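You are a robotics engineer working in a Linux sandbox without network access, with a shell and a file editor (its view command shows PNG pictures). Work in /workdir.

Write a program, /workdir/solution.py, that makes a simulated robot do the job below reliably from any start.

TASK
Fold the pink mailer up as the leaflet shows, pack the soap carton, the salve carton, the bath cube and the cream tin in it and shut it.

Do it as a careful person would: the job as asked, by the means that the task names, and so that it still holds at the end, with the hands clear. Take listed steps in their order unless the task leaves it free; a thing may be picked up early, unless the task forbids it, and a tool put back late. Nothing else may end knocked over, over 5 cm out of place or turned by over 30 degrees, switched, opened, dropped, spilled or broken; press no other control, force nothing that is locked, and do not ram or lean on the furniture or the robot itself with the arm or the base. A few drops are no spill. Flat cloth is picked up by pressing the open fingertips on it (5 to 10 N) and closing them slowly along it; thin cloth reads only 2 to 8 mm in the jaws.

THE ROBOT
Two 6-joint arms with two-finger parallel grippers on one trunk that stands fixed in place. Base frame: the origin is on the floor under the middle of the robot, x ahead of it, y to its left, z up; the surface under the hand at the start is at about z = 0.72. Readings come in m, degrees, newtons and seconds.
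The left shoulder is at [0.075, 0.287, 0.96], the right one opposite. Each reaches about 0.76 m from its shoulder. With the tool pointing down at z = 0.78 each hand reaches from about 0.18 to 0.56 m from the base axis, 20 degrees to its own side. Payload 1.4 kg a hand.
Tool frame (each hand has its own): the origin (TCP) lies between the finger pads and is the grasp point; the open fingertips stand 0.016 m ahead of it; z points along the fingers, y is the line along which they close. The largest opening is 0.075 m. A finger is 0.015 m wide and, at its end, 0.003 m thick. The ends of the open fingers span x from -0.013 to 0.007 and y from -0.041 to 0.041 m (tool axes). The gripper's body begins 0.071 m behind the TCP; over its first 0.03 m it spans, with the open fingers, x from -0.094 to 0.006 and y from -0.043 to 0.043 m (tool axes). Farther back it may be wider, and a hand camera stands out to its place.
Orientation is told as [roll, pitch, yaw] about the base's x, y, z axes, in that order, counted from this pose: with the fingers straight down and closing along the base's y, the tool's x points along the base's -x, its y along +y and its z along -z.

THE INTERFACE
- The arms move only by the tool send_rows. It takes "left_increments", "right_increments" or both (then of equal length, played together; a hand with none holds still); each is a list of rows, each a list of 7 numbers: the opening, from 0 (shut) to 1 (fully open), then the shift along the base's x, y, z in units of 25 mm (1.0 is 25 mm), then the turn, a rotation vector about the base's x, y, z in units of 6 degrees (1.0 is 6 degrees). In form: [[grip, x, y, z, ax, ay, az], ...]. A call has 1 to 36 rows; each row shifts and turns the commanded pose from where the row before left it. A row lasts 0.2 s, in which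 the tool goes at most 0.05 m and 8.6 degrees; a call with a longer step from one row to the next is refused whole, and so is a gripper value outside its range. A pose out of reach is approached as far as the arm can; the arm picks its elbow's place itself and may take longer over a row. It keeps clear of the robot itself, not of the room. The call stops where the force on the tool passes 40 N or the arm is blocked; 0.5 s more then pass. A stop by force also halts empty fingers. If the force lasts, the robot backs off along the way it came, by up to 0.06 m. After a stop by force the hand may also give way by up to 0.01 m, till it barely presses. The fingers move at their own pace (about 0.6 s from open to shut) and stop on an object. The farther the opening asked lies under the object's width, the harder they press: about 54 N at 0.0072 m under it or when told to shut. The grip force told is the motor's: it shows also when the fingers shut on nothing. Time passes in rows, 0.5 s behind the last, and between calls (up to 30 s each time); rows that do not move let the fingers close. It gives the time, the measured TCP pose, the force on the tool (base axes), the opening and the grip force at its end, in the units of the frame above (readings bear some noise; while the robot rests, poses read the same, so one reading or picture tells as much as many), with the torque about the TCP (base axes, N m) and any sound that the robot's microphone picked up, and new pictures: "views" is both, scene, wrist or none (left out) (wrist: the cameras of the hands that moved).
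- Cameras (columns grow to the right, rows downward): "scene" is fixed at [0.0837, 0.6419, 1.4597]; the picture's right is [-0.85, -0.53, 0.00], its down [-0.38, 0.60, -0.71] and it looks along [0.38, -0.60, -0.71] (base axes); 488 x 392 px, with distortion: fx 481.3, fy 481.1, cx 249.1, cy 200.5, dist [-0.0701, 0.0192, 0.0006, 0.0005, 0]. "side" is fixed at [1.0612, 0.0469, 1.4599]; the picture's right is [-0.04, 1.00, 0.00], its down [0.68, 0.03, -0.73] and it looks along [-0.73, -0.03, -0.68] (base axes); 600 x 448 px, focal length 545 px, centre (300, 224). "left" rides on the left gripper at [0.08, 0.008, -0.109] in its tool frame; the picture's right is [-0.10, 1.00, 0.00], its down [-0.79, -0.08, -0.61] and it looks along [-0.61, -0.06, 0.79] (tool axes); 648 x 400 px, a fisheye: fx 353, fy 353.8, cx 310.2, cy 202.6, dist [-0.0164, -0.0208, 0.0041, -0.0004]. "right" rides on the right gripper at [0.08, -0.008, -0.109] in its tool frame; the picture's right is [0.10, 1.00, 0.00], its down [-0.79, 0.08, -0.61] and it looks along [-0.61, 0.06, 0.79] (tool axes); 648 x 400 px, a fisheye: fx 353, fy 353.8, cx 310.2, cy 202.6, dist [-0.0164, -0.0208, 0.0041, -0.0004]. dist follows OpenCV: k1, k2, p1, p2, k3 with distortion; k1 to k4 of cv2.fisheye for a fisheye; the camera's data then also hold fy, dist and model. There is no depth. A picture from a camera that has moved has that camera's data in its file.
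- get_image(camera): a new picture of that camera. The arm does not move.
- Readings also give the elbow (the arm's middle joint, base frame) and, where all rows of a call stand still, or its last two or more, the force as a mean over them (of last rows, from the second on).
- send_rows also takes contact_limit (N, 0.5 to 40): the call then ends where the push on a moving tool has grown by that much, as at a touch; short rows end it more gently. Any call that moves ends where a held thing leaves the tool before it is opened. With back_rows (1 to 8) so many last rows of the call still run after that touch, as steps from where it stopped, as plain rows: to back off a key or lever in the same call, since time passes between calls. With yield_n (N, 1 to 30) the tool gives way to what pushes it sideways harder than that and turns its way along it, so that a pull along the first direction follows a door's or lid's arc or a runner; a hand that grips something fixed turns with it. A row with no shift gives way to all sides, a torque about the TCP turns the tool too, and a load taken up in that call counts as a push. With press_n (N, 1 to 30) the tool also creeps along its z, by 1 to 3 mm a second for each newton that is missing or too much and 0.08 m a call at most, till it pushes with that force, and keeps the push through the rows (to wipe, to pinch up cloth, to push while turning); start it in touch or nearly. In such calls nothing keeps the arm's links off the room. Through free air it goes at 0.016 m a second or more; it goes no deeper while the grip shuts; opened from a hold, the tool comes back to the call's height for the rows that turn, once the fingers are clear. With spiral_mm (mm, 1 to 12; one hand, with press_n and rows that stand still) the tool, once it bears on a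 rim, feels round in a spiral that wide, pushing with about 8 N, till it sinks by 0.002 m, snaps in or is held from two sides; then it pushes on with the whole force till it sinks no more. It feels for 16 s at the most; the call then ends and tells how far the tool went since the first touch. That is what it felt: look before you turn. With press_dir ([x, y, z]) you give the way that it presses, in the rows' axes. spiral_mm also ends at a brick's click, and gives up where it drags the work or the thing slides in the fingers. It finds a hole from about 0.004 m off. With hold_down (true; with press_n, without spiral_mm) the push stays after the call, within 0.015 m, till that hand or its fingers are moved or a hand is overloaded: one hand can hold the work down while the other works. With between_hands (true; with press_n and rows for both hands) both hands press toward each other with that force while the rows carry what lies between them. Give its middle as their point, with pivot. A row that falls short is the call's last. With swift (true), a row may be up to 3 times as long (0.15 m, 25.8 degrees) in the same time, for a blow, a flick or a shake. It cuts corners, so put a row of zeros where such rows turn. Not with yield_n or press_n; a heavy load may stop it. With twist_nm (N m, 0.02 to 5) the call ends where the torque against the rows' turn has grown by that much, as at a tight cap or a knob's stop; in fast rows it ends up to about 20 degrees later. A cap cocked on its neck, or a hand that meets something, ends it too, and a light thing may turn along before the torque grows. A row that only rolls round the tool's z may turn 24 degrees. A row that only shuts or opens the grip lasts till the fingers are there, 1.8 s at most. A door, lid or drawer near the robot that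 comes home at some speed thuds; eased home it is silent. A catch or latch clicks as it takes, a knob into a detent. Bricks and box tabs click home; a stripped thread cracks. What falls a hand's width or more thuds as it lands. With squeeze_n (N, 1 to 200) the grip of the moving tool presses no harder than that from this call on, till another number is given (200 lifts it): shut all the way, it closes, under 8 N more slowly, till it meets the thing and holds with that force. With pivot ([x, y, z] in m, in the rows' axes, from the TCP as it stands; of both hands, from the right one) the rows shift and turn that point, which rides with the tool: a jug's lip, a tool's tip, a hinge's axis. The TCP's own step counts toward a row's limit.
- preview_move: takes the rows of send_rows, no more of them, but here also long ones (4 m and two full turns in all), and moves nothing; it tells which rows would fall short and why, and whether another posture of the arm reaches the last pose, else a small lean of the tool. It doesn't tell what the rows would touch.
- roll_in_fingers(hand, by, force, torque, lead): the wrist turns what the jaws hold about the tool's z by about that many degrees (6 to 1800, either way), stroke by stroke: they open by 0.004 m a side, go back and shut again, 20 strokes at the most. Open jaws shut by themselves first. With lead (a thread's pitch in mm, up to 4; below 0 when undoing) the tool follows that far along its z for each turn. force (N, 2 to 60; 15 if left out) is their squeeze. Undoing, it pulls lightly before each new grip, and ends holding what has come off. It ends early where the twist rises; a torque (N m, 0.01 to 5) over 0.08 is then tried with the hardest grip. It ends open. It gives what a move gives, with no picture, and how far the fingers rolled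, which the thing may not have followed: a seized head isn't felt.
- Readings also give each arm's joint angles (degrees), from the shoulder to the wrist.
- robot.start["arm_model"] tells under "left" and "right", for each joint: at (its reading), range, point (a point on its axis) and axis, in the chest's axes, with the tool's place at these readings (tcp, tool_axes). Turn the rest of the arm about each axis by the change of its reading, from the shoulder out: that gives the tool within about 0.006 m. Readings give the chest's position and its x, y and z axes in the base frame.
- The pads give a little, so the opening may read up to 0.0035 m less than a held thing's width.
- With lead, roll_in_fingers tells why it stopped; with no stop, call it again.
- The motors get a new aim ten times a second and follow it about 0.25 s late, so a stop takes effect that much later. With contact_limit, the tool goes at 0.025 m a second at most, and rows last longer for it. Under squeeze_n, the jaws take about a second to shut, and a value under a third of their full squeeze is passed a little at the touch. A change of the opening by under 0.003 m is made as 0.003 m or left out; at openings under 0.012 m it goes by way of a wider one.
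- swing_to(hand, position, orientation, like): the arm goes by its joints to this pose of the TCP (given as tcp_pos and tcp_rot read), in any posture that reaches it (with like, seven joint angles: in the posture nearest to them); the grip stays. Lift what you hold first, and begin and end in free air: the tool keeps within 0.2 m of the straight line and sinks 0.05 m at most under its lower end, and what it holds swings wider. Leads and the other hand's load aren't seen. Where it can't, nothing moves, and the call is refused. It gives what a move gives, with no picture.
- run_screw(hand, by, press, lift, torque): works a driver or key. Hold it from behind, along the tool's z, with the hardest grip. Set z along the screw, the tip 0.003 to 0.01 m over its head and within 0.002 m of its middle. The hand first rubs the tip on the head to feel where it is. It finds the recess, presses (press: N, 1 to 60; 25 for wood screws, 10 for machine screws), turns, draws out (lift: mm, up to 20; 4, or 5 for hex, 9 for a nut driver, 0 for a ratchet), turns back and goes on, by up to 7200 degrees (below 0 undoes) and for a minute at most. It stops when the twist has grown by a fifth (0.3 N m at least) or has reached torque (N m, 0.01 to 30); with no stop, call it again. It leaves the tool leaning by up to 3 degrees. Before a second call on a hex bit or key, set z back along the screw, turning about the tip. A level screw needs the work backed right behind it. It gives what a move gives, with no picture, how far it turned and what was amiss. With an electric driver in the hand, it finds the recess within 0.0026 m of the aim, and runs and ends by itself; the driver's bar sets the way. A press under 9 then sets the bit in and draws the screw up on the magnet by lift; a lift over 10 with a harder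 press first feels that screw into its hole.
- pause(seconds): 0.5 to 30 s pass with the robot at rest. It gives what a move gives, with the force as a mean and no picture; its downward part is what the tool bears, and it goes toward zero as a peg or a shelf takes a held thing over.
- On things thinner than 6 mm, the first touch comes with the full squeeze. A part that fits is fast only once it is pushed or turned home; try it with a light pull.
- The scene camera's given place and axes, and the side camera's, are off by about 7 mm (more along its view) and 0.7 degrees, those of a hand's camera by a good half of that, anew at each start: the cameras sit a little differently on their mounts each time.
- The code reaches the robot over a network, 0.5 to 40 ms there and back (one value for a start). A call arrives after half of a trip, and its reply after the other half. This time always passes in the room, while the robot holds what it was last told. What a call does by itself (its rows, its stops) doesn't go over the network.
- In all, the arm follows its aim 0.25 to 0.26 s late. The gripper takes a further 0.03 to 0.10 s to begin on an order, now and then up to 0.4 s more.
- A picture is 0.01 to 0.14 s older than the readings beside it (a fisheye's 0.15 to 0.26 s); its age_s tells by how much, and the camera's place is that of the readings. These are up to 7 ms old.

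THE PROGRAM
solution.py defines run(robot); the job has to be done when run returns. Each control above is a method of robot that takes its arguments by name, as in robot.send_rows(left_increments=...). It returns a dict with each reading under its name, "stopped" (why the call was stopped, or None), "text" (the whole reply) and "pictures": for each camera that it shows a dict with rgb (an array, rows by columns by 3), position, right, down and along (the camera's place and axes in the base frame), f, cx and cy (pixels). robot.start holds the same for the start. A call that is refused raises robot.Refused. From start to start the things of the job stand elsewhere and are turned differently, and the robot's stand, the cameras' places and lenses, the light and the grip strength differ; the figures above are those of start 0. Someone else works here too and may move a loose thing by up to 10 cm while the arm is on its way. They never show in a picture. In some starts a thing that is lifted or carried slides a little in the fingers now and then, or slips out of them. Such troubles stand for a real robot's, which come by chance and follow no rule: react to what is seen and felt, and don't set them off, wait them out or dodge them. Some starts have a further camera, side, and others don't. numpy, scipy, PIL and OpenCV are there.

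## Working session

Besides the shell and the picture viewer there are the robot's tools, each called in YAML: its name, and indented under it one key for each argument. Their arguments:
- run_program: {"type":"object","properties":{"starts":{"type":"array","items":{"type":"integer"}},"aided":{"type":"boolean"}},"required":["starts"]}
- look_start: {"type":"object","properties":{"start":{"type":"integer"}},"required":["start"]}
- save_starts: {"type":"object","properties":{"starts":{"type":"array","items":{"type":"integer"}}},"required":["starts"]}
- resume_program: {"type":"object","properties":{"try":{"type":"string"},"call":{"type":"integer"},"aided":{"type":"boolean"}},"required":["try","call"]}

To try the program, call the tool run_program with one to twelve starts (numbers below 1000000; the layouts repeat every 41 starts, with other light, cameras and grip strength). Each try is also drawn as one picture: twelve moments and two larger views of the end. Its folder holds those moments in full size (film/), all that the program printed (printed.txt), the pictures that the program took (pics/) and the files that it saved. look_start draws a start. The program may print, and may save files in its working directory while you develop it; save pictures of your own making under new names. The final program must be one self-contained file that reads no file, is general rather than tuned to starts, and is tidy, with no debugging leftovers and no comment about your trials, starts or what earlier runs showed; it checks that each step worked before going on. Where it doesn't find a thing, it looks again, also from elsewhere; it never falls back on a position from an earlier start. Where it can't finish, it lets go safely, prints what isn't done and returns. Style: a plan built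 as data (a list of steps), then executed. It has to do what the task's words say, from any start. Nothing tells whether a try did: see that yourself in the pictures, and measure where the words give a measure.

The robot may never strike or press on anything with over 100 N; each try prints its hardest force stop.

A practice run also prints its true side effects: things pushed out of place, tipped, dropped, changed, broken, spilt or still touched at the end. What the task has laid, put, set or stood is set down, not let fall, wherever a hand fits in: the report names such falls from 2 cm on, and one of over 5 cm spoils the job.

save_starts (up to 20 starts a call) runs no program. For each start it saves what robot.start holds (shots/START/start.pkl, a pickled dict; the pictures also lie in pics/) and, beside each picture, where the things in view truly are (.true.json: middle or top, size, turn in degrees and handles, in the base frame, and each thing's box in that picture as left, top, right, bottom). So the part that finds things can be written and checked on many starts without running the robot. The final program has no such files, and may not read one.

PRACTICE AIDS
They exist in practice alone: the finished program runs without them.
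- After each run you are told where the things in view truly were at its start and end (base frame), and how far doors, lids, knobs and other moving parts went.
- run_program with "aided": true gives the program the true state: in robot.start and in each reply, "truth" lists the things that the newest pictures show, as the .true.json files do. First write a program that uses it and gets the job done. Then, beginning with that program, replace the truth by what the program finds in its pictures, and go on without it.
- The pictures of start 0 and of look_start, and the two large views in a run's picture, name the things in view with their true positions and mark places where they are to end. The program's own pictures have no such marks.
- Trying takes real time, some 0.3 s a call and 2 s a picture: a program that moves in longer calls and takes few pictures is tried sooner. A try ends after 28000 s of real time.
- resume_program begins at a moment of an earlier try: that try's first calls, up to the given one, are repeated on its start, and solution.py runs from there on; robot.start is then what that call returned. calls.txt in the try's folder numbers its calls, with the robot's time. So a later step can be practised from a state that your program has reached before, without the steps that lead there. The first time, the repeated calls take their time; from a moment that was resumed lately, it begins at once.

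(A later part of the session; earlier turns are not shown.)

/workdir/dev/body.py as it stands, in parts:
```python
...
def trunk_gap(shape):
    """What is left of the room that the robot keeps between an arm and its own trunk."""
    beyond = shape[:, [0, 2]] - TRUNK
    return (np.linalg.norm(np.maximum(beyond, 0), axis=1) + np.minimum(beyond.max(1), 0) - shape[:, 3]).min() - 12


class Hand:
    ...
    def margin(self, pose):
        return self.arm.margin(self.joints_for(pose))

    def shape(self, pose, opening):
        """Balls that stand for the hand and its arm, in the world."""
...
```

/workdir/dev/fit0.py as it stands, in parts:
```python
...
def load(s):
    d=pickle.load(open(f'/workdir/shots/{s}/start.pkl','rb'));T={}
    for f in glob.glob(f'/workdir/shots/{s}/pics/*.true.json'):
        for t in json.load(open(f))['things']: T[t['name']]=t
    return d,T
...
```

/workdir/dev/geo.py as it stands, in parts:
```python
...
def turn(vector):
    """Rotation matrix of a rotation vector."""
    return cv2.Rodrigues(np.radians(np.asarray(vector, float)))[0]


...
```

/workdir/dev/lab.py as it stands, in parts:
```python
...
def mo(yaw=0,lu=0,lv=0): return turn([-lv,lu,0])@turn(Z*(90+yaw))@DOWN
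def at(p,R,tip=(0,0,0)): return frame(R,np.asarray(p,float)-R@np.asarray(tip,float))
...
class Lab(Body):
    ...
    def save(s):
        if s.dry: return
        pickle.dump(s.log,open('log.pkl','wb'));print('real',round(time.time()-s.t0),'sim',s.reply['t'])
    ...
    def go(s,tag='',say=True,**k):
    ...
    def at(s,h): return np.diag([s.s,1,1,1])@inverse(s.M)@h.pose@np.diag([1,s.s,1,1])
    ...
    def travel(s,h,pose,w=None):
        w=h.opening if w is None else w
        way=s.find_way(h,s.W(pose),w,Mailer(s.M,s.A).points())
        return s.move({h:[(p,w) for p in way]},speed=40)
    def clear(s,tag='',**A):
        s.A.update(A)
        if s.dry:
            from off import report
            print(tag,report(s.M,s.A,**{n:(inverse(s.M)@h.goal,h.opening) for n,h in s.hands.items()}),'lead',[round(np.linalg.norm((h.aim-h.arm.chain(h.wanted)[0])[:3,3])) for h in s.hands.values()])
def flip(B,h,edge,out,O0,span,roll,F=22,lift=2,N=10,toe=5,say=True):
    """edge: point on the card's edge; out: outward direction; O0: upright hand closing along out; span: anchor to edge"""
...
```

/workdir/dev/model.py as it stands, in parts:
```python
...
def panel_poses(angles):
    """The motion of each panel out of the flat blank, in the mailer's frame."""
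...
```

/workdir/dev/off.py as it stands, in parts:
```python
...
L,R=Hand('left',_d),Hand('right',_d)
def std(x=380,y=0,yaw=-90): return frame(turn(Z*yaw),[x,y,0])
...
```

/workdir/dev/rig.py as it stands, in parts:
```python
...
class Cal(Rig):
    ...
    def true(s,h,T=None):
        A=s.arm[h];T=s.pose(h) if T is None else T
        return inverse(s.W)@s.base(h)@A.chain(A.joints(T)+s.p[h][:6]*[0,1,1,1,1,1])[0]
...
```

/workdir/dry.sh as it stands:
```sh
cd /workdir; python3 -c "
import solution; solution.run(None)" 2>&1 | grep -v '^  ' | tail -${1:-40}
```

```bash
cd /workdir/dev; cat geo.py model.py
```

```text
import math
import cv2
import numpy as np
from scipy.spatial.transform import Rotation

# ---------------------------------------------------------------- geometry
# Lengths are in millimetres and angles in degrees throughout.

DOWN = np.diag([-1.0, 1.0, -1.0])
X, Y, Z = np.eye(3)


def unit(v):
    v = np.asarray(v, float)
    return v / (np.linalg.norm(v, axis=-1, keepdims=True) + 1e-12)


def turn(vector):
    """Rotation matrix of a rotation vector."""
    return cv2.Rodrigues(np.radians(np.asarray(vector, float)))[0]


def turn_of(matrix):
    return Rotation.from_matrix(matrix).as_rotvec(degrees=True)


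def frame(rotation=np.eye(3), origin=(0, 0, 0)):
    pose = np.eye(4)
    pose[:3, :3], pose[:3, 3] = rotation, origin
    return pose


def inverse(pose):
    return frame(pose[:3, :3].T, -pose[:3, :3].T @ pose[:3, 3])


def carry(pose, points):
    return np.asarray(points, float) @ pose[:3, :3].T + pose[:3, 3]


def about(point, vector):
    """The rigid motion that turns about an axis through a point."""
    rotation, point = turn(vector), np.asarray(point, float)
    return frame(rotation, point - rotation @ point)


def nudge(six):
    return frame(turn(six[3:6]), six[:3])


def blend(a, b, share):
    rotation = turn(share * turn_of(b[:3, :3] @ a[:3, :3].T)) @ a[:3, :3]
    return frame(rotation, a[:3, 3] + share * (b[:3, 3] - a[:3, 3]))


def wrap(angle, period=360.0):
    return (angle + period / 2) % period - period / 2


def camera_pose(picture):
    u, _, vt = np.linalg.svd(np.array([picture['right'], picture['down'], picture['along']], float).T)
    return frame(u @ vt, 1000 * np.asarray(picture['position'], float))


def project(picture, pose, points):
    """Pixels of points for a camera at that pose; NaN where they cannot be seen."""
    p = (np.asarray(points, float) - pose[:3, 3]) @ pose[:3, :3]
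    k = picture.get('dist')
    radius = np.hypot(p[..., 0], p[..., 1]) + 1e-9
    angle = np.arctan2(radius, p[..., 2])
    if picture.get('model') == 'fisheye':
        a = np.minimum(angle, 1.45)
        s = a * a
        scale = a * (1 + s * (k[0] + s * (k[1] + s * (k[2] + s * k[3])))) / radius
        x, y = p[..., 0] * scale, p[..., 1] * scale
    else:
        scale = np.tan(np.minimum(angle, 0.95)) / radius
        x, y = p[..., 0] * scale, p[..., 1] * scale
        if k is not None:
            s = x * x + y * y
            gain = 1 + s * (k[0] + s * (k[1] + s * k[4]))
            x, y = (x * gain + 2 * k[2] * x * y + k[3] * (s + 2 * x * x),
                    y * gain + k[2] * (s + 2 * y * y) + 2 * k[3] * x * y)
    return np.stack([picture['f'] * x + picture['cx'], picture.get('fy', picture['f']) * y + picture['cy']], -1)


def rays(picture, pose, pixels):
    """Directions of the lines of sight through pixels."""
    pixels = np.asarray(pixels, float).reshape(-1, 1, 2)
    lens = np.array([[picture['f'], 0, picture['cx']], [0, picture.get('fy', picture['f']), picture['cy']], [0, 0, 1]])
    k = picture.get('dist')
    if picture.get('model') == 'fisheye':
        flat = cv2.fisheye.undistortPoints(pixels, lens, np.asarray(k, float))
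    else:
        flat = cv2.undistortPoints(pixels, lens, None if k is None else np.asarray(k, float))
    flat = flat.reshape(-1, 2)
    return unit(np.c_[flat, np.ones(len(flat))]) @ pose[:3, :3].T


def sample(image, pixels, border=0):
    pixels = np.asarray(pixels, np.float32)
    return cv2.remap(image, pixels[..., 0], pixels[..., 1], cv2.INTER_LINEAR, borderValue=border)
from geo import *

# ---------------------------------------------------------------- the mailer
# Its frame: the origin is on the table under the middle of the bottom, x points
# to its right side, y to its back, z up.

CARD = 2.7


def mirrored(half):
    return half + [(-x, y) for x, y in reversed(half) if x]


def arc(x, y, radius, begin, end, count=5):
    return [(x + radius * math.cos(a), y + radius * math.sin(a)) for a in np.radians(np.linspace(begin, end, count))]


def die_cut():
    """Panels as name: (parent, point of the crease, its axis, outline in the flat blank)."""
    panels = {
        'bottom': (None, (0, 0), Z, mirrored([(98.3, -54), (98.3, 54)])),
        'front': ('bottom', (0, -54), -X, mirrored(arc(0, -112, 11, 90, 0) + [(95, -112), (95, -54)])),
        'back': ('bottom', (0, 54), X, mirrored([(95, 54), (95, 111.7)])),
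        'lid': ('back', (0, 111.7), X, mirrored([(87, 111.7), (87, 216.2)])),
        'tuck': ('lid', (0, 216.2), X, mirrored([(82, 216.2)] + arc(64, 249.3, 18, 0, 90))),
    }
    ear = [(95, 57), (145, 57), (145, 96), (120, 110), (95, 110)]
    wing = [(87, 115), (103, 119), (118, 131), (130, 147.5), (136, 161), (136, 192), (87, 211)]
    inner = [(163, 51), (219.7, 50), (219.7, 39), (222.3, 37), (222.3, 20), (219.7, 18)]
    inner += [(x, -y) for x, y in reversed(inner)]
    for side, s in (('R', 1), ('L', -1)):
        def own(points, sy=1):
            return [(s * x, sy * y) for x, y in points]
        panels.update({
            'front ear' + side: ('front', (s * 95, 0), -s * Y, own(ear, -1)),
            'back ear' + side: ('back', (s * 95, 0), -s * Y, own(ear)),
            'outer' + side: ('bottom', (s * 98.3, 0), -s * Y, own([(98.3, -55.3), (156.3, -55.3), (156.3, 55.3), (98.3, 55.3)])),
            'top' + side: ('outer' + side, (s * 156.3, 0), -s * Y, own([(156.3, -51), (163, -51), (163, 51), (156.3, 51)])),
            'inner' + side: ('top' + side, (s * 163, 0), -s * Y, own(inner)),
            'wing' + side: ('lid', (s * 87, 0), -s * Y, own(wing)),
        })
    return panels


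PANELS = die_cut()
NAMES = list(PANELS)


def panel_poses(angles):
    """The motion of each panel out of the flat blank, in the mailer's frame."""
    poses = {'bottom': np.eye(4)}
    for name, (parent, point, axis, _) in PANELS.items():
        if parent:
            poses[name] = poses[parent] @ about((*point, CARD / 2), axis * angles.get(name, 0.0))
    return poses


def rims(step=5.0):
    """Points along the rims of both faces of each panel: place, direction, panel, and the faces' loops."""
    places, directions, owners, loops = [], [], [], []
    for index, (_, _, _, outline) in enumerate(PANELS.values()):
        corners = np.array(outline, float)
        ring, along = [], []
        for a, b in zip(corners, np.roll(corners, -1, 0)):
            count = max(1, round(np.linalg.norm(b - a) / step))
            for share in (np.arange(count) + 0.5) / count:
                ring.append(a + share * (b - a))
                along.append(unit(b - a))
        for height in (0.0, CARD):
            places += [(*p, height) for p in ring]
            directions += [(*d, 0.0) for d in along]
            owners += [index] * len(ring)
        dense = np.concatenate([np.linspace(a, b, max(1, round(np.linalg.norm(b - a) / 12)), endpoint=False)
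                                for a, b in zip(corners, np.roll(corners, -1, 0))])
        loops += [(index, np.c_[dense, np.full(len(dense), height)]) for height in (0.0, CARD / 2, CARD)]
    return np.array(places), np.array(directions), np.array(owners), loops


RIM, RIM_ALONG, RIM_OWNER, FACES = rims()


def inside(outline, points):
    corners = np.array(outline, np.float32)
    return np.array([cv2.pointPolygonTest(corners, (float(x), float(y)), False) > 0 for x, y in points])


def cloud(index, step=7.0):
    """Points that cover a panel's middle plane."""
    outline = np.array(PANELS[NAMES[index]][3])
    grid = np.stack(np.meshgrid(*(np.arange(a, b, step) for a, b in zip(outline.min(0) + 3, outline.max(0)))), -1)
    grid = grid.reshape(-1, 2)
    flat = np.concatenate([grid[inside(outline, grid)], RIM[(RIM_OWNER == index) & (RIM[:, 2] == 0), :2]])
    return np.c_[flat, np.full(len(flat), CARD / 2)]


CLOUDS = {name: cloud(index) for index, name in enumerate(NAMES)}


class Mailer:
    """Where the mailer is thought to be, and how far its creases are bent."""

    def __init__(self, pose, angles=None):
        self.pose, self.angles = pose, dict.fromkeys(NAMES[1:], 0.0) | (angles or {})

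    def points(self):
        poses = panel_poses(self.angles)
        return np.concatenate([carry(self.pose @ poses[name], CLOUDS[name]) for name in NAMES])
```

```bash
cd /workdir/dev; cat kin.py body.py
```

```text
from geo import *

# ---------------------------------------------------------------- the arms


class Arm:
    """Kinematics of one arm, from the model that the robot gives."""

    def __init__(self, model, chest):
        moving = [i for i, (low, high) in enumerate(model['range']) if high > low]
        self.moving = moving
        self.limits = np.array(model['range'], float)[moving]
        self.axes = unit(np.array(model['axis'], float)[moving])
        self.points = 1000 * (np.array(model['point'], float)[moving] + chest)
        self.home = np.array(model['at'], float)[moving]
        u, _, vt = np.linalg.svd(np.array(model['tool_axes'], float).T)
        self.tool = frame(u @ vt, 1000 * (np.array(model['tcp'], float) + chest))
        base, shoulder, elbow, wrist, yoke, flange = self.points
        centre = flange + self.axes[5] * ((yoke - flange) @ self.axes[5])
        self.centre = carry(inverse(self.tool), centre)
        self.lengths = [np.linalg.norm(b - a) for a, b in ((shoulder, elbow), (elbow, wrist), (wrist, centre))]
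        self.offset = np.linalg.norm((shoulder - base)[:2])
        self.zero = np.zeros(6)
        self.zero = self.home - self.joints(self.tool)

    def chain(self, joints):
        """The tool's pose, and each joint's point and axis."""
        motion, points, axes = np.eye(4), [], []
        for point, axis, angle in zip(self.points, self.axes, joints - self.home):
            points.append(carry(motion, point))
            axes.append(motion[:3, :3] @ axis)
            motion = motion @ about(point, axis * angle)
        return motion @ self.tool, np.array(points), np.array(axes)

    def joints(self, pose):
        """Joint angles for a tool pose; None where the arm is too short."""
        upper, fore, link = self.lengths
        centre = carry(pose, self.centre) - [*self.points[0, :2], self.points[1, 2]]
        heading = math.atan2(centre[1], centre[0])
        out = np.array([math.cos(heading), math.sin(heading), 0.0])
        across = np.array([-out[1], out[0], 0.0])
        along = pose[:3, 2]
        pitch = math.atan2(along @ out, along[2]) % (2 * math.pi)
        r = centre @ out - self.offset - link * math.sin(pitch)
        h = centre[2] - link * math.cos(pitch)
        cosine = (r * r + h * h - upper ** 2 - fore ** 2) / (2 * upper * fore)
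        if abs(cosine) > 1:
            return None
        bend = math.acos(cosine)
        lift = math.atan2(r, h) - math.atan2(fore * math.sin(bend), upper + fore * math.cos(bend))
        hinge = out * math.cos(pitch) - Z * math.sin(pitch)
        side = self.axes[0, 2]
        angles = [side * heading, lift, bend, pitch - lift - bend, -side * math.asin(along @ across),
                  side * math.atan2(-pose[:3, 1] @ hinge, pose[:3, 0] @ hinge)]
        return np.degrees(angles) + self.zero

    def margin(self, joints):
        """How many degrees the joints keep from their limits, and the elbow from being straight."""
        if joints is None:
            return -90.0
        return min(*(joints - self.limits[:, 0]), *(self.limits[:, 1] - joints), joints[2] - self.zero[2] - 8)


def tool_pose(reading, hand):
    rotation = Rotation.from_euler('xyz', reading[hand + '_tcp_rot'], degrees=True).as_matrix()
    return frame(rotation @ DOWN, 1000 * np.array(reading[hand + '_tcp_pos']))
from kin import *
import functools
from scipy.spatial import cKDTree
from scipy.spatial.distance import cdist

# ---------------------------------------------------------------- moving the hands
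# Poses are those of the point between the fingers' ends, with the tool's axes, in
# the world: the base's frame, raised to the table.

HANDS = ('left', 'right')
TABLE = frame(origin=(0, 0, 720))
TIPS = frame(origin=(0, 0, 15.5))
OPEN = 75.0
TRUNK = np.array([155.0, 131.0])
STIFFNESS = np.array([78.0, 78.0, 78.0, 10.0, 10.0, 10.0])
FRICTION = np.array([0.25, 0.76, 0.28, 0.15, 0.34, 0.35])


FINGER = np.array([(0, -6, 6, 2.5), (15, -19, 7, 5), (35, -37, 8, 10), (50, -53, 9, 17), (63, -84, 10, 28)], float)


class Trouble(Exception):
    """A step did not go as planned."""


def block(*spans, step=14.0):
    """Points on the faces of a box."""
    axes = [np.linspace(a, b, math.ceil((b - a) / step) + 1) for a, b in spans]
    grid = np.stack(np.meshgrid(*axes), -1).reshape(-1, 3)
    return grid[np.any([(grid[:, i] == a) | (grid[:, i] == b) for i, (a, b) in enumerate(spans)], 0)]


def finger_points(opening):
    points = []
    for depth in (0, 7, 15, 25, 35, 43, 50, 57, 63):
        low, high, thick = (np.interp(depth, FINGER[:, 0], FINGER[:, i]) for i in (1, 2, 3))
        for x in np.linspace(low, high, 3 + depth // 15):
            points += [(x, s * (opening / 2 + y), -depth) for s in (1, -1) for y in (0, thick)]
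    return np.array(points)


@functools.lru_cache(maxsize=None)
def hand_shape(opening, side):
    """Balls (x, y, z, radius) that stand for the gripper, in the frame of its tips."""
    wide = max(30 + opening / 2, 66 - opening / 2)
    points = np.concatenate([finger_points(opening), block((-94, 10), (-wide, wide), (-88, -68), step=20),
                             block((-94, 6), (-43, 43), (-102, -88), step=20)])
    balls = [(-44, 0, -depth, 31) for depth in (120, 140, 160, 185)] + [(-80, 0, -112, 18), (86, -8 * side, -138, 19)]
    balls += [(x, -8 * side, -138, 7) for x in range(-10, 70, 10)]
    return np.concatenate([np.c_[points, np.zeros(len(points))], balls])


def gap(first, second):
    return (cdist(first[:, :3], second[:, :3]) - first[:, 3:] - second[:, 3]).min()


def trunk_gap(shape):
    """What is left of the room that the robot keeps between an arm and its own trunk."""
    beyond = shape[:, [0, 2]] - TRUNK
    return (np.linalg.norm(np.maximum(beyond, 0), axis=1) + np.minimum(beyond.max(1), 0) - shape[:, 3]).min() - 12


class Hand:
    """One arm with what is known of its errors, and what it was last told."""

    def __init__(self, name, start):
        self.name = name
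        self.side = 1 if name == 'right' else -1
        self.arm = Arm(start['arm_model'][name], np.array(start['chest position']))
        self.friction = FRICTION.copy()
        self.way = np.zeros(6)
        self.force = np.zeros(6)
        self.set_errors(np.zeros(18))
        self.read(start)
        self.aim = tool_pose(start, name)
        self.goal, self.opening = self.pose, min(OPEN, self.width)
        self.wanted = self.joints

    def set_errors(self, errors):
        """Offsets of the joints, of the camera on the hand and of the arm's foot: six numbers each."""
        self.errors = errors
        self.offsets = errors[:6] * [0, 1, 1, 1, 1, 1]
        foot = frame(origin=self.arm.points[0])
        self.base = inverse(TABLE) @ foot @ nudge(errors[12:]) @ inverse(foot)

    def read(self, reply):
        self.joints = self.arm.joints(tool_pose(reply, self.name))
        self.width = 1000 * reply[self.name + '_grip_width']
        self.felt = np.array(reply[self.name + '_contact_force'])

    def pose_at(self, joints):
        return self.base @ self.arm.chain(joints + self.offsets)[0] @ TIPS

    @property
    def pose(self):
        return self.pose_at(self.joints)

    def joints_for(self, pose):
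        joints = self.arm.joints(inverse(self.base) @ pose @ inverse(TIPS))
        return None if joints is None else joints - self.offsets

    def margin(self, pose):
        return self.arm.margin(self.joints_for(pose))

    def shape(self, pose, opening):
        """Balls that stand for the hand and its arm, in the world."""
        hand = hand_shape(2 * round(float(opening) / 2), self.side)
        tool, points, axes = self.arm.chain(self.joints_for(pose) + self.offsets)
        _, shoulder, elbow, wrist, yoke, _ = carry(self.base, points)
        centre = carry(self.base @ tool, self.arm.centre)
        links = [np.c_[np.linspace(shoulder, elbow, 8), np.full(8, 36)], np.c_[np.linspace(elbow, wrist, 9), np.full(9, 36)],
                 [(*wrist, 45), (*(centre + 65 * unit(yoke - centre)), 37), (*(wrist + centre) / 2, 36)]]
        return np.concatenate([np.c_[carry(pose, hand[:, :3]), hand[:, 3]], *links])

    def levers(self, joints):
        """The joints' torques for a unit push of the tips along, and a unit twist about, each of the world's axes."""
        tool, points, axes = self.arm.chain(joints)
        return np.c_[np.cross(axes, (tool @ TIPS)[:3, 3] - points) / 1000, axes]

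    def rows_to(self, pose, opening, force):
        """Rows that bring the tips to a pose and push there, led ahead by the joints' friction and give."""
        joints = self.joints_for(pose)
        self.way = np.clip(self.way + (joints - self.wanted) / 0.03, -1, 1)
        lead = self.friction * self.way + np.degrees(self.levers(joints) @ force / STIFFNESS)
        aim = self.arm.chain(joints + lead)[0]
        step = np.r_[(aim - self.aim)[:3, 3] / 25, turn_of(aim[:3, :3] @ self.aim[:3, :3].T) / 6]
        self.aim, self.wanted, self.goal, self.opening, self.force = aim, joints, pose, opening, force
        return [min(1.0, max(0.0, opening / OPEN)), *step]


class Body:
    """Both hands."""

    def __init__(self, robot):
        self.robot = robot
        self.hands = {name: Hand(name, robot.start) for name in HANDS}
        self.left, self.right = self.hands.values()
        self.reply = robot.start

    def lay_out(self, paths, speed):
        """Cuts paths of (pose, opening, force) into steps of one row, the same number for each hand."""
        steps = {hand: [(hand.goal, hand.opening, hand.force)] for hand in paths}
        for index in range(max(map(len, paths.values()))):
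            legs, count = {}, 1
            for hand, path in paths.items():
                begin = steps[hand][-1]
                point = path[index] if index < len(path) else begin
                point = point if isinstance(point, tuple) else (point,)
                end = tuple(old if new is None else np.asarray(new, float)
                            for old, new in zip(begin, point + (None, None)))
                far = np.linalg.norm((end[0] - begin[0])[:3, 3]) / speed
                round_ = np.linalg.norm(turn_of(end[0][:3, :3] @ begin[0][:3, :3].T)) / min(8.0, 2 + speed / 4)
                count = max(count, math.ceil(max(far, round_, np.linalg.norm((end[2] - begin[2]) * [1, 1, 1, 5, 5, 5]) / 4)))
                legs[hand] = begin, end
            for hand, (begin, end) in legs.items():
                for share in np.arange(1, count + 1) / count:
                    steps[hand].append((blend(begin[0], end[0], share), begin[1] + share * (end[1] - begin[1]),
                                        begin[2] + share * (end[2] - begin[2])))
        return {hand: list_[1:] for hand, list_ in steps.items()}

    def check(self, steps):
        """Raises where a hand would not reach, or the arms would meet."""
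        for hand, list_ in steps.items():
            for pose, opening, _ in list_:
                if hand.margin(pose) < 1 or trunk_gap(hand.shape(pose, opening)) < 0:
                    raise Trouble(f'the {hand.name} hand cannot reach {pose[:3, 3].round()}')
        shapes = {hand: hand.shape(hand.goal, hand.opening) for hand in self.hands.values()}
        least = min(8.0, gap(*shapes.values()) - 1)
        for index in range(len(next(iter(steps.values())))):
            shapes.update({hand: hand.shape(*list_[index][:2]) for hand, list_ in steps.items()})
            if gap(*shapes.values()) < least:
                raise Trouble('the arms would meet')

    def move(self, paths, speed=30.0, wait=0, views='none', **options):
        steps = self.lay_out(paths, speed)
        self.check(steps)
        rows = {hand: [] for hand in steps}
        for index in range(len(next(iter(steps.values())))):
            new = {hand: hand.rows_to(*list_[index]) for hand, list_ in steps.items()}
            parts = math.ceil(max(max(np.linalg.norm(row[1:4]) / 1.95, np.linalg.norm(row[4:]) / 1.4, 1e-9)
                                  for row in new.values()))
            for hand, row in new.items():
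                rows[hand] += [[float(row[0]), *(float(v) / parts for v in row[1:])]] * parts
        for list_ in rows.values():
            list_ += [[list_[-1][0], 0, 0, 0, 0, 0, 0]] * wait
        total = len(next(iter(rows.values())))
        for first in range(0, total, 36):
            calls = {hand.name + '_increments': list_[first:first + 36] for hand, list_ in rows.items()}
            reply = self.robot.send_rows(views=views if first + 36 >= total else 'none', **calls, **options)
            self.take(reply)
            if reply['stopped'] or any('out of reach' in key for key in reply):
                for hand in rows:
                    hand.aim, hand.goal, hand.wanted = tool_pose(reply, hand.name), hand.pose, hand.joints
                    hand.force = np.zeros(6)
                raise Trouble(f'a move was stopped: {reply["stopped"]}')
        return reply

    def route(self, hand, poses):
        """Poses along a way through these, on which the joints turn evenly; None where one is out of reach."""
        if min(map(hand.margin, poses)) < 1:
            return None
        way = []
        for a, b in zip(poses, poses[1:]):
            first, last = hand.joints_for(a), hand.joints_for(b)
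            count = math.ceil(max(np.linalg.norm((b - a)[:3, 3]) / 30, np.abs(last - first).max() / 6, 1e-9))
            way += [hand.pose_at(first + share * (last - first)) for share in np.arange(1, count + 1) / count] + [b]
        return way

    def room(self, hand, pose, opening, things):
        """How far the hand and its arm keep from the things, the table, the trunk and the other arm."""
        shape = hand.shape(pose, opening)
        other = self.left if hand is self.right else self.right
        near = things.query(shape[:, :3], distance_upper_bound=100)[0]
        return min((near - shape[:, 3]).min(), (shape[:, 2] - shape[:, 3]).min(), trunk_gap(shape),
                   gap(shape, other.shape(other.goal, other.opening)) - 6)

    def find_way(self, hand, pose, opening, points):
        """A clear way to a pose: straight, over the top, or round by poses drawn at random."""
        def raised(base, height, aside=0):
            return frame(base[:3, :3], [base[0, 3], base[1, 3] - hand.side * aside, max(height, base[2, 3])])

        def detours():
            yield []
            for aside in (0, 60, 120):
                for height in (70, 110, 150, 200):
                    yield [raised(here, height, aside), raised(pose, height, aside)]
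            for _ in range(150):
                yield [frame(turn(draw.normal(0, 12, 3)) @ end[:3, :3], end[:3, 3] + draw.normal([-30, -40 * hand.side, 60], 45))
                       for end in (here, pose)]

        if hand.margin(pose) < 1:
            raise Trouble(f'the {hand.name} hand cannot reach {pose[:3, 3].round()}')
        here, things, draw = hand.goal, cKDTree(points), np.random.default_rng(0)
        ends = [(end, self.room(hand, end, opening, things) - 1.5) for end in (here, pose)]
        for between in detours():
            way = self.route(hand, [here, *between, pose])
            if way and all(self.room(hand, step, opening, things) >= min(
                    18, *(room + np.linalg.norm((step - end)[:3, 3]) / 8 for end, room in ends))
                    for step in way[len(way) // 2::4] + way):
                return way
        raise Trouble(f'no clear way for the {hand.name} hand to {pose[:3, 3].round()}')

    def take(self, reply):
        self.reply = reply
        for hand in self.hands.values():
            hand.read(reply)
```

```bash
cd /workdir/dev; cat lab.py off.py
```

```text
# development harness round Body
from body import *
from model import *
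import pickle,time,copy
np.set_printoptions(precision=1,suppress=True,linewidth=170)
def mo(yaw=0,lu=0,lv=0): return turn([-lv,lu,0])@turn(Z*(90+yaw))@DOWN
def at(p,R,tip=(0,0,0)): return frame(R,np.asarray(p,float)-R@np.asarray(tip,float))
def push(F,R,tip): return np.r_[F,np.cross(R@np.asarray(tip,float),F)/1000]
def short(k):
    k=k[12:];side='R' if k.startswith('right') else 'L' if k.startswith('left') else ''
    k=k.split(' ',1)[1] if side else k
    return {'wall top':'top','lid wing':'wing','tuck flap':'tuck'}.get(k,k.replace(' wall',''))+side
class Dry:
    def __init__(s,B): s.start={'t':0}
    def get_image(s,**k): raise RuntimeError('dry')
    def send_rows(s,**k): return dict(stopped=None,t=0,left_grasp_force=0,right_grasp_force=0)
class Lab(Body):
    def __init__(s,robot,start='37',resume=None):
        s.log=[];s.truth={};s.n=0;s.t0=time.time();s.A={};s.dry=robot is None
        if s.dry:
            robot=Dry(s)
            if not resume: robot.start=pickle.load(open(f'/workdir/runs/004_start{start}/log.pkl','rb'))[0]
        if resume:
            s.log=pickle.load(open(f'/workdir/runs/{resume[0]}/log.pkl','rb'))[:resume[1]+1];s.n=resume[1]
            s.robot=robot;s.hands=copy.deepcopy(s.log[-1]['hands']);s.M=s.log[-1]['M'];s.A=dict(s.log[-1].get('A',{}));s.left,s.right=s.hands.values();s.reply=robot.start
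            for h in s.hands.values(): h.force=np.r_[h.force,0,0,0][:6]
            return
        Body.__init__(s,robot);c=pickle.load(open('/workdir/dev/cal.pkl','rb'))
        for n,h in s.hands.items(): h.set_errors(c[start,n]);h.goal=h.pose
        s.note(robot.start);s.M=s.where();s.keep(robot.start)
    def note(s,r):
        for t in r.get('truth',[]) or []: s.truth[t['name']]=t
    def where(s):
        m=s.truth['pink mailer'];return frame(turn(Z*m['yaw']),[m['centre'][0]*1000,m['centre'][1]*1000,0])
    def keep(s,r): s.log.append(dict(r,hands=copy.deepcopy(s.hands),M=s.M,A=dict(s.A)))
    def take(s,r):
        if s.dry:
            for h in s.hands.values(): h.joints=h.wanted;h.width=h.opening
            s.reply=r;return
        Body.take(s,r);s.n+=1;s.note(r);s.keep(r)
    def save(s):
        if s.dry: return
        pickle.dump(s.log,open('log.pkl','wb'));print('real',round(time.time()-s.t0),'sim',s.reply['t'])
    def look(s,c):
        r=s.robot.get_image(camera=c);s.note(r);s.n+=1;s.keep(r);return r['pictures'][c]
    s=1
    @property
    def own(s): return s.right if s.s>0 else s.left
    @property
    def oth(s): return s.left if s.s>0 else s.right
    def W(s,P): return s.M@np.diag([s.s,1,1,1])@P@np.diag([1,s.s,1,1])
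    def go(s,tag='',say=True,**k):
        paths={};S=s.M[:3,:3]@np.diag([s.s,1,1])
        for n,h in (('own',s.own),('oth',s.oth)):
            if n in k:
                paths[h]=[]
                for w in k.pop(n):
                    w=(w if isinstance(w,tuple) else (w,))+(None,None)
                    paths[h].append((None if w[0] is None else s.W(w[0]),w[1],None if w[2] is None else (np.r_[w[2],0,0,0][:6].reshape(2,3)@S.T*[[1],[s.s]]).ravel()))
        try: r=s.move(paths,**k)
        except Trouble as e:
            print('TROUBLE',e);s.save();raise
        if say and not s.dry: print(s.n,tag,*[f"{h.name[0]} {s.at(h)[:3,3]} off {S.T@(h.pose-h.goal)[:3,3]} w {h.width:.1f}" for h in paths],*[f'{x}: {r[x]}' for x in r if 'sound' in x or 'heard' in x])
        return r
    def at(s,h): return np.diag([s.s,1,1,1])@inverse(s.M)@h.pose@np.diag([1,s.s,1,1])
    def ang(s,*cams,adopt=False):
        if s.dry: return
        s.truth={}
        for c in cams or ('side',): s.look(c)
        m=s.truth.get('pink mailer');o=''
        if m:
            D=inverse(s.M)@s.where();o=f"at {D[:2,3]} {turn_of(D[:3,:3])[2]:.0f} z{m['centre'][2]} t{m['tilt']}"
            if adopt: s.M=s.where();s.log[-1]['M']=s.M
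        new={short(k):t['now'] for k,t in s.truth.items() if 'now' in t}
        print('   ',s.n,o,{k:v for k,v in new.items() if abs(v-s.A.get(k,0))>=1.5});s.A.update(new);s.log[-1]['A']=dict(s.A)
    def travel(s,h,pose,w=None):
        w=h.opening if w is None else w
        way=s.find_way(h,s.W(pose),w,Mailer(s.M,s.A).points())
        return s.move({h:[(p,w) for p in way]},speed=40)
    def clear(s,tag='',**A):
        s.A.update(A)
        if s.dry:
            from off import report
            print(tag,report(s.M,s.A,**{n:(inverse(s.M)@h.goal,h.opening) for n,h in s.hands.items()}),'lead',[round(np.linalg.norm((h.aim-h.arm.chain(h.wanted)[0])[:3,3])) for h in s.hands.values()])
def flip(B,h,edge,out,O0,span,roll,F=22,lift=2,N=10,toe=5,say=True):
    """edge: point on the card's edge; out: outward direction; O0: upright hand closing along out; span: anchor to edge"""
    out=np.asarray(out,float);s=np.sign(O0[:,1]@out);ax=np.cross(out,Z)
    I=lambda w:(0,-s*w/2,0);U=lambda w:(0,s*w/2,0);n=h.name;key='own' if h is B.own else 'oth'
    p=np.asarray(edge,float)-span*out+[0,0,2.7];w=min(75,span+13);O=turn(ax*-math.degrees(2.7/span))@O0
    go=lambda path,**k:B.go(**{key:path},say=False,**k)
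    f=lambda t:say and not B.dry and print(B.n,t,carry(B.at(h),I(h.width)).round(1),carry(B.at(h),U(h.width)).round(1),'w',round(h.width,1),B.reply[n+'_grasp_force'],end=' ')
    P=at(p,O,I(span));load=lambda a,b,O=O:push([0,0,-a],O,I(span))+push([0,0,-b],O,U(span))
    B.travel(h,frame(origin=Z*30)@P,w)
    go([frame(origin=Z*8)@P,P,(None,None,load(4,4))],speed=6,wait=1);f('set')
    go([(None,span)],wait=3);f('shut')
    go([(None,None,load(F,toe))],wait=1);f('load')
    go([(None,span-8)],wait=4,squeeze_n=N);f('grip')
    path=[(None,None,load(F,toe/2)),(None,None,load(F,0))]
    for a in (0,2,5,*np.linspace(9,roll,4)):
        O=turn(ax*a)@O0;path.append((at(p,O,I(span)),None,load(F,-lift*min(1,a/5),O)))
    go(path,wait=2);f('top')
    if say: B.ang(n)
    go([(None,min(75,span+14)),(at(p+4*out,O,I(span)),None,[0,0,0]),at(p+4*out+[0,0,45],O0,I(span))],squeeze_n=200)
def drag(B,h,x,y,yaw,O=None,p=(0,25,3),F=22,w=73):
    goal=frame(turn(Z*yaw),[x,y,0]);O=mo(0) if O is None else O;P=at(p,O)
    B.travel(h,at(np.add(p,[0,0,30]),O),w);a=B.W(P);b=goal@inverse(B.M)@a
    f=np.r_[0,0,-F,0,0,0];d=(b-a)[:3,3];t=turn_of(b[:3,:3]@a[:3,:3].T)[2]
    v=unit(np.r_[d[:2],np.radians(t)*60]);g=f+0.29*(F+1.8)*np.r_[v[0],v[1],0,0,0,v[2]*.06]
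    B.move({h:[a,(None,None,f)]},speed=8);B.move({h:[(None,None,g),b,(None,None,f),(None,None,f*0),frame(origin=Z*35)@b]},speed=10)
    B.M=goal;B.ang(h.name,adopt=True)
# offline design helpers
from lab import *
_d=pickle.load(open('/workdir/shots/37/start.pkl','rb'))
L,R=Hand('left',_d),Hand('right',_d)
def std(x=380,y=0,yaw=-90): return frame(turn(Z*yaw),[x,y,0])
def panel_gaps(balls,ang,skip=()):
    """balls in the mailer frame -> least distance to each panel"""
    P=panel_poses(ang);o={}
    for n,(_,_,_,ol) in PANELS.items():
        if n in skip: continue
        q=carry(inverse(P[n]),balls[:,:3]);a=np.array(ol,float);b=np.roll(a,-1,0);e=b-a
        t=np.clip(((q[:,None,:2]-a)*e).sum(-1)/((e*e).sum(-1)+1e-9),0,1);d=np.linalg.norm(q[:,None,:2]-a-t[...,None]*e,axis=-1).min(1)
        ins=(((a[:,1]>q[:,1:2])!=(b[:,1]>q[:,1:2]))&(q[:,:1]<a[:,0]+(q[:,1:2]-a[:,1])*e[:,0]/(e[:,1]+1e-12))).sum(1)%2==1
        o[n]=(np.hypot(np.where(ins,0,d),q[:,2]-1.5)-1.5-balls[:,3]).min()
    return o
def report(M,ang,near=12,**hs):
    sh={};out=[]
    for n,(T,w) in hs.items():
        h={'left':L,'right':R}[n];m=h.margin(M@T)
        if m<-50: out.append(f'{n[0]} unreachable');continue
        s=h.shape(M@T,w);sh[n]=s;b=np.c_[carry(inverse(M),s[:,:3]),s[:,3]]
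        out.append(f"{n[0]} m{m:.0f} z{(s[:,2]-s[:,3])[40:].min():.0f} bar{trunk_gap(s):.0f} "+' '.join(f'{p}:{g:.0f}' for p,g in panel_gaps(b,ang).items() if g<near))
    if len(sh)==2: out.append(f'hands {gap(*sh.values()):.0f}')
    return ' | '.join(out)
```

View /workdir/start0/pics/000_side.png

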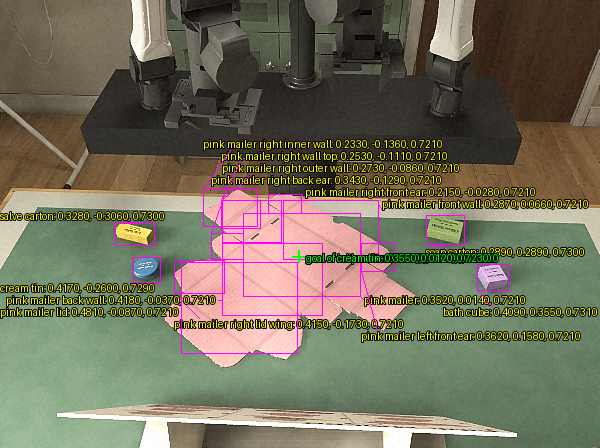

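```bash
cd /workdir; ls pics | head -50; ls runs | tail -8; cat dev/fit0.py dev/cal0.py dev/cal1.py dev/mont.py; python3 - <<'E'
import json
d=json.load(open('/workdir/shots/37/pics/000_side.true.json'))
print(type(d)); 
for t in (d if isinstance(d,list) else d.get('things',d))[:8]: print(t)
E
```

```text
039_start37
040_start37
041_start37
042_start37
043_start37
044_start37
045_start37
046_start37
from model import *
import pickle,glob,json
def load(s):
    d=pickle.load(open(f'/workdir/shots/{s}/start.pkl','rb'));T={}
    for f in glob.glob(f'/workdir/shots/{s}/pics/*.true.json'):
        for t in json.load(open(f))['things']: T[t['name']]=t
    return d,T
def mframe(T):
    m=T['pink mailer'];return frame(turn(Z*m['yaw']),[m['centre'][0]*1000,m['centre'][1]*1000,720])
def redness(rgb):
    f=rgb.astype(np.float32)
    return (f[...,0]-f[...,1])/(f[...,0]+f[...,1]+10)
def rect(p,C,ur=(-250,250),vr=(-140,290),z=CARD,res=0.5,img=None):
    U,V=np.meshgrid(np.arange(ur[0],ur[1],res),np.arange(vr[1],vr[0],-res))
    return sample(p['rgb'] if img is None else img,project(p,C,np.stack([U,V,0*U+z],-1)))
def silhouette(p,C,poses):
    m=np.zeros(p['rgb'].shape[:2],np.uint8)
    for i,l in FACES:
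        cv2.fillPoly(m,[np.round(project(p,C,carry(poses[NAMES[i]],l))*16).astype(np.int32)],255,shift=4)
    return m
def fit_flat(p,C,reaches=(40,30,20,12,8,5,4,4)):
    poses=panel_poses({});f=p['rgb'].astype(np.float32)
    red=redness(p['rgb']);diff=f[...,0]-f[...,1];val=f.max(-1)
    for reach in reaches:
        m=silhouette(p,C,poses)
        q=project(p,C,RIM);t=unit(project(p,C,RIM+RIM_ALONG)-q);n=np.c_[t[:,1],-t[:,0]]
        a=sample(m,(q+1.5*n)[None],128)[0];b=sample(m,(q-1.5*n)[None],128)[0]
        n[a>b]*=-1
        far=sample(m,(q+4*n)[None],128)[0]
        ok=(np.minimum(a,b)<60)&(np.maximum(a,b)>200)&(far<30)
        half=np.array([ (project(p,C,RIM*[1,1,0]+[0,0,CARD]-RIM*[0,0,1])-q)[i]@n[i] for i in range(0)])
        other=project(p,C,RIM*[1,1,-1]+[0,0,CARD]); ok&=((other-q)*n).sum(1)<=0
        idx=np.where(ok)[0];q=q[idx];n=n[idx]
        s=np.arange(-reach-3,reach+3.1,.5)
        pts=q[:,None]+s[None,:,None]*n[:,None]
        D=sample(diff,pts,np.nan);V=sample(val,pts,np.nan);Rr=sample(red,pts,np.nan)
        g=D[:,4:-8]-D[:,8:-4]
        good=(Rr[:,:-12]>.09)&(Rr[:,12:]<.04)&(V[:,12:]>70)&(V[:,:-12]>100)
        g=np.where(good,g,0);g=np.nan_to_num(g)
        j=(g/(1+(s[6:-6]/reach)**2)).argmax(1);r=np.arange(len(j));k=g[r,j]>15
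        w=np.clip(j[:,None]+np.arange(-3,4),0,g.shape[1]-1);gw=np.maximum(g[r[:,None],w]-.5*g[r,j][:,None],0)
        off=(gw*s[6:-6][w]).sum(1)/(gw.sum(1)+1e-9)
        idx=idx[k];n=n[k];tgt=q[k]+off[k,None]*n
        if len(idx)<30: return C,0,9
        for it in range(3):
            res=lambda x:((project(p,nudge(x)@C,RIM[idx])-tgt)*n).sum(1)
            r0=res(np.zeros(6));J=np.array([(res(e*.01)-r0)/.01 for e in np.eye(6)]).T
            W=1/(1+(r0/(reach/5))**2)
            H=J.T@(J*W[:,None])+np.diag([1e-3]*3+[.05]*3)*reach
            C=nudge(-np.linalg.solve(H,J.T@(W*r0)))@C
    return C,len(idx),float(np.median(abs(r0)))
if __name__=='__main__':
    acc=0;cnt=0
    for s in range(40):
        d,T=load(s);M=mframe(T)
        for c in ['left','right']:
            p=d['pictures'][c];C0=inverse(M)@camera_pose(p);C,n,e=fit_flat(p,C0)
            E=inverse(C0)@C
            if s<12: print(s,c,n,round(e,2),(M[:3,:3]@(C[:3,3]-C0[:3,3])).round(1),turn_of(M[:3,:3]@C[:3,:3]@C0[:3,:3].T@M[:3,:3].T).round(1))
            if n>150 and e<.6:
                im=rect(p,C,res=.3).astype(np.float32);w=cv2.erode((im.max(-1)>75).astype(np.uint8),np.ones((15,15)))[...,None]
                acc=acc+im*w;cnt=cnt+w.astype(int)
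    im=(acc/np.maximum(cnt,1)).astype(np.uint8)[...,::-1].copy()
    np.save('/tmp/avg.npy',im)
    im=im[:,im.shape[1]//2-100:].copy()
    for n,(_,_,_,o) in PANELS.items():
        o=np.array(o);cv2.polylines(im,[np.round(np.c_[(o[:,0]+30)/.3,(290-o[:,1])/.3]).astype(np.int32)],True,(255,0,0),1)
    cv2.imwrite('/tmp/a.png',im)
from rig import *
from fit0 import *
from scipy.optimize import least_squares
import sys,os
np.set_printoptions(precision=2,suppress=True,linewidth=170)
def data(run):
    if os.path.exists(run+'/fits.pkl'): return pickle.load(open(run+'/fits.pkl','rb'))
    L=pickle.load(open(run+'/log.pkl','rb'));M=mframe({t['name']:t for t in L[0]['truth']});D=[]
    for i,r in enumerate(L):
        for h,p in r['pictures'].items():
            if h in H and i:
                C0=inverse(M)@camera_pose(p);C,n,e=fit_flat(p,C0,(50,40,30,20,12,8,5,4,4))
                D.append(dict(h=h,T=tool_pose(r,h),q=np.array(r[h+'_joint angles']),qp=np.array(L[i-1][h+'_joint angles']),C0=camera_pose(p),C=M@C,n=n,e=e,cmd=r.get('cmd'),F=r[h+'_contact_force']))
    o=(L[0]['arm_model'],M,D);pickle.dump(o,open(run+'/fits.pkl','wb'));return o
def grav(A,q):
    T,P,ax=A.chain(q)
    ms=[(1,(P[1]+P[2])/2,1.47),(2,(P[2]+P[3])/2,.98),(3,P[3]*.5+.5*carry(T,A.centre),.47),(4,carry(T,A.centre),.4),(5,carry(T,[-44,0,-95]),.55),(5,carry(T,[60,0,-110]),.08)]
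    return np.array([sum(ax[j]@np.cross((p-P[j])/1000,[0,0,-9.81*m]) for k,p,m in ms if k>=j) for j in range(6)])
if __name__=='__main__':
  for run in sys.argv[1:]:
    am,M,D=data(run)
    for h in H:
        A=Arm(am[h],np.array([0,0,.96]));d=[x for x in D if x['h']==h and x['e']<.45 and x['n']>110]
        print(run,h,len(d))
        mount=inverse(d[0]['T'])@d[0]['C0']
        for x in d:
            x['j']=A.joints(x['T']);x['g']=grav(A,x['j']);x['s']=np.sign(x['j']-x['qp'][A.moving])
        def res(p,mode):
            o=[]
            for x in d:
                q=x['j']+p[:6]+(mode>0)*p[15:21]*x['g']+(mode>1)*p[21:27]*x['s']+(mode>2)*p[27:33]*np.tanh(x['g']/.1)
                T=A.chain(q)[0];Tt=M@nudge([p[12],p[13],0,0,0,p[14]])@inverse(M)@x['C']@inverse(mount@nudge(p[6:12]))
                o+=[*(Tt[:3,3]-T[:3,3]),*(3*turn_of(Tt[:3,:3]@T[:3,:3].T))]
            return np.r_[o,p[:6]*.2,p[6:9]*.25,p[9:12]*2,p[12:15]*2,p[15:]*.3]
        for mode in range(4):
            s=least_squares(res,np.zeros(33),args=(mode,),loss='soft_l1');r=s.fun[:6*len(d)].reshape(-1,6)
            print(mode,np.sqrt((r**2).mean(0))/[1,1,1,3,3,3],'off',s.x[:6],'cam',s.x[6:12],s.x[12:15]);
            if mode>1:print('    ',s.x[15:21],s.x[21:27],s.x[27:])
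from cal0 import *
out={}
for run in sys.argv[1:]:
    am,M,D=data(run)
    for h in H:
        A=Arm(am[h],np.array([0,0,.96]));d=[x for x in D if x['h']==h and x['e']<.45 and x['n']>110]
        mount=inverse(d[0]['T'])@d[0]['C0']
        for x in d:
            x['j']=A.joints(x['T']);x['g']=grav(A,x['j']);x['s']=np.sign(x['j']-x['qp'][A.moving])
        def res(p,mode):
            o=[]
            for x in d:
                q=x['j']+p[:6]*[0,1,1,1,1,1]+(mode>0)*p[18:24]*x['g']+(mode>1)*p[24:30]*x['s']
                B=frame(origin=A.points[0]);T=B@nudge(p[12:18])@inverse(B)@A.chain(q)[0];Tt=x['C']@inverse(mount@nudge(p[6:12]))
                o+=[*(Tt[:3,3]-T[:3,3]),*(3*turn_of(Tt[:3,:3]@T[:3,:3].T))]
            return np.r_[o,p[:6]*.3,p[6:9]*.3,p[9:12]*2,p[12:15]*.15,p[15:18]*.5,p[18:24]*[1,5,5,1,1,1],p[24:]*2]
        print(run,h)
        for mode in (0,2):
            s=least_squares(res,np.zeros(30),args=(mode,),loss='soft_l1');r=s.fun[:6*len(d)].reshape(-1,6)
            print(mode,np.sqrt((r**2).mean(0))/[1,1,1,3,3,3],'off',s.x[1:6],'cam',s.x[6:12],s.x[12:18]);
            if mode>1:print('    ',s.x[18:24],s.x[24:])
            if mode==0: out[run[-2:],h]=s.x[:18]
        print('   track err by joint rms',np.sqrt(np.mean([(x['j']-A.joints(x['cmd']))**2 for x in d],0)),'xyz',np.sqrt(np.mean([(x['T']-x['cmd'])[:3,3]**2 for x in d],0)),np.mean([(x['T']-x['cmd'])[:3,3] for x in d],0))
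pickle.dump(out,open('cal.pkl','wb'))
import sys,cv2,numpy as np
def mont(files,out,cols,scale=1.0,labels=None):
    ims=[]
    for i,f in enumerate(files):
        im=cv2.imread(f) if isinstance(f,str) else f
        im=cv2.resize(im,None,fx=scale,fy=scale,interpolation=cv2.INTER_AREA if scale<1 else cv2.INTER_CUBIC)
        l=labels[i] if labels else (f.replace('/pics','')[-28:] if isinstance(f,str) else '')
        cv2.putText(im,l,(3,12),0,0.4,(0,255,255),1)
        ims.append(im)
    h=max(i.shape[0] for i in ims);w=max(i.shape[1] for i in ims)
    R=(len(ims)+cols-1)//cols
    M=np.zeros((R*h,cols*w,3),np.uint8)
    for k,i in enumerate(ims): M[k//cols*h:k//cols*h+i.shape[0],k%cols*w:k%cols*w+i.shape[1]]=i
    cv2.imwrite(out,M)
if __name__=='__main__':
    mont(sys.argv[4:],sys.argv[1],int(sys.argv[2]),float(sys.argv[3]))
<class 'dict'>
{'name': 'pink mailer', 'centre': [0.366, -0.018, 0.721], 'size': [0.196, 0.108, 0.003], 'yaw': -85.0, 'tilt': 0, 'foot_top_z': [0.72, 0.723], 'box': [267, 210, 375, 278]}
{'name': 'soap carton', 'centre': [0.311, 0.261, 0.73], 'size': [0.062, 0.042, 0.02], 'yaw': -88.0, 'tilt': 0, 'foot_top_z': [0.72, 0.74], 'box': [423, 184, 459, 210]}
{'name': 'pink mailer inside', 'top': [0.37, -0.017, 0.723], 'size': [0.152, 0.081], 'yaw': -85.0}
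{'name': 'salve carton', 'centre': [0.319, -0.34, 0.73], 'size': [0.068, 0.022, 0.02], 'yaw': -75.0, 'tilt': 0, 'foot_top_z': [0.72, 0.74], 'box': [140, 235, 178, 261]}
{'name': 'bath cube', 'centre': [0.396, 0.298, 0.731], 'size': [0.036, 0.036, 0.022], 'yaw': -88.0, 'tilt': 0, 'foot_top_z': [0.72, 0.742], 'box': [460, 214, 486, 237]}
{'name': 'cream tin', 'centre': [0.391, -0.326, 0.729], 'size': [0.044, 0.044, 0.019], 'yaw': -92.0, 'tilt': 0, 'foot_top_z': [0.72, 0.739], 'box': [155, 266, 180, 290]}
{'name': 'pink mailer left outer wall', 'centre': [0.354, 0.109, 0.721], 'moves': 'turns', 'axis': [1.0, 0.09, 0.0], 'pivot': [0.357, 0.08, 0.721], 'now': -0.0, 'shut_open': [90.0, 0.0], 'box': [356, 203, 402, 252]}
{'name': 'pink mailer left wall top', 'centre': [0.351, 0.141, 0.721], 'moves': 'turns', 'axis': [1.0, 0.09, 0.0], 'pivot': [0.351, 0.138, 0.721], 'now': 0.0, 'shut_open': [90.0, 0.0], 'box': [383, 204, 404, 244]}
```

```bash
cd /workdir; cat > solution.py <<'E'
import sys; sys.path.insert(0,'/workdir/dev')
from lab import *
SG=28
def E(phi,om,l=26,r=38,w=0,sg=SG): return panel_poses({'back':phi,'back earR':om})['back earR']@at([95+l,54+r,0 if w else 1.35],turn(Z*sg)@mo(0,90,0),(0,-w/2,0))
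def run(robot):
    B=Lab(robot);B.s=-1
    print(E(0,60)[:3,:3]@Y)
    HO=mo(0,-25,0)
    B.travel(B.oth,at([-30,0,30],HO),0)
    B.go('hold',oth=[at([-30,0,3],HO),(None,None,[0,0,-10])],speed=8)
    flip(B,B.own,[145,76,0],X,mo(0),60,22)
    B.clear('flipped',**({'back earL':17} if B.dry else {}))
    B.save()
E
./dry.sh; cd dev; cat > /tmp/t.py <<'E'
from off import *
def E(phi,om,l=26,r=38,sg=28): return panel_poses({'back':phi,'back earR':om})['back earR']@at([95+l,54+r,1.35],turn(Z*sg)@mo(0,90,0))
for M in (std(366,18,-95),std(340,0,-100),std(290,0,-100)):
  print()
  for sg in (20,28):
    for phi in (0,15,30,60,90,110,125,140):
        ok=[]
        for om in range(-60,91,5):
            T=M@E(phi,om,sg=sg)
            if R.margin(T)<3: continue
            s=R.shape(T,2)
            if (s[:,2]-s[:,3])[40:].min()>6 and trunk_gap(s)>3: ok.append(om)
        print(f'{phi}:{ok[0]}..{ok[-1]}' if ok else f'{phi}:-',end=' ')
    print('sg',sg)
E
python3 - < /tmp/t.py
```

```text
[-0.9  0.   0.5]
flipped l m36 z73 bar61  | r m65 z22 bar61 bottom:-1 | hands 56 lead [5, 40]

0:55..75 15:35..90 30:25..90 60:15..90 90:- 110:-20..-20 125:-25..-10 140:-25..-20 sg 20
0:- 15:30..90 30:25..90 60:5..90 90:-25..90 110:-30..0 125:-30..0 140:-30..-15 sg 28

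0:55..90 15:35..90 30:25..90 60:15..90 90:- 110:-25..-20 125:-25..-10 140:-30..-20 sg 20
0:65..80 15:30..90 30:25..90 60:5..90 90:-25..90 110:-30..0 125:-35..-5 140:-40..-15 sg 28

0:55..90 15:35..90 30:25..90 60:15..50 90:- 110:-25..-20 125:-30..-10 140:-35..-20 sg 20
0:65..90 15:30..90 30:25..90 60:5..55 90:-25..25 110:-35..0 125:-40..-10 140:-45..-30 sg 28
```

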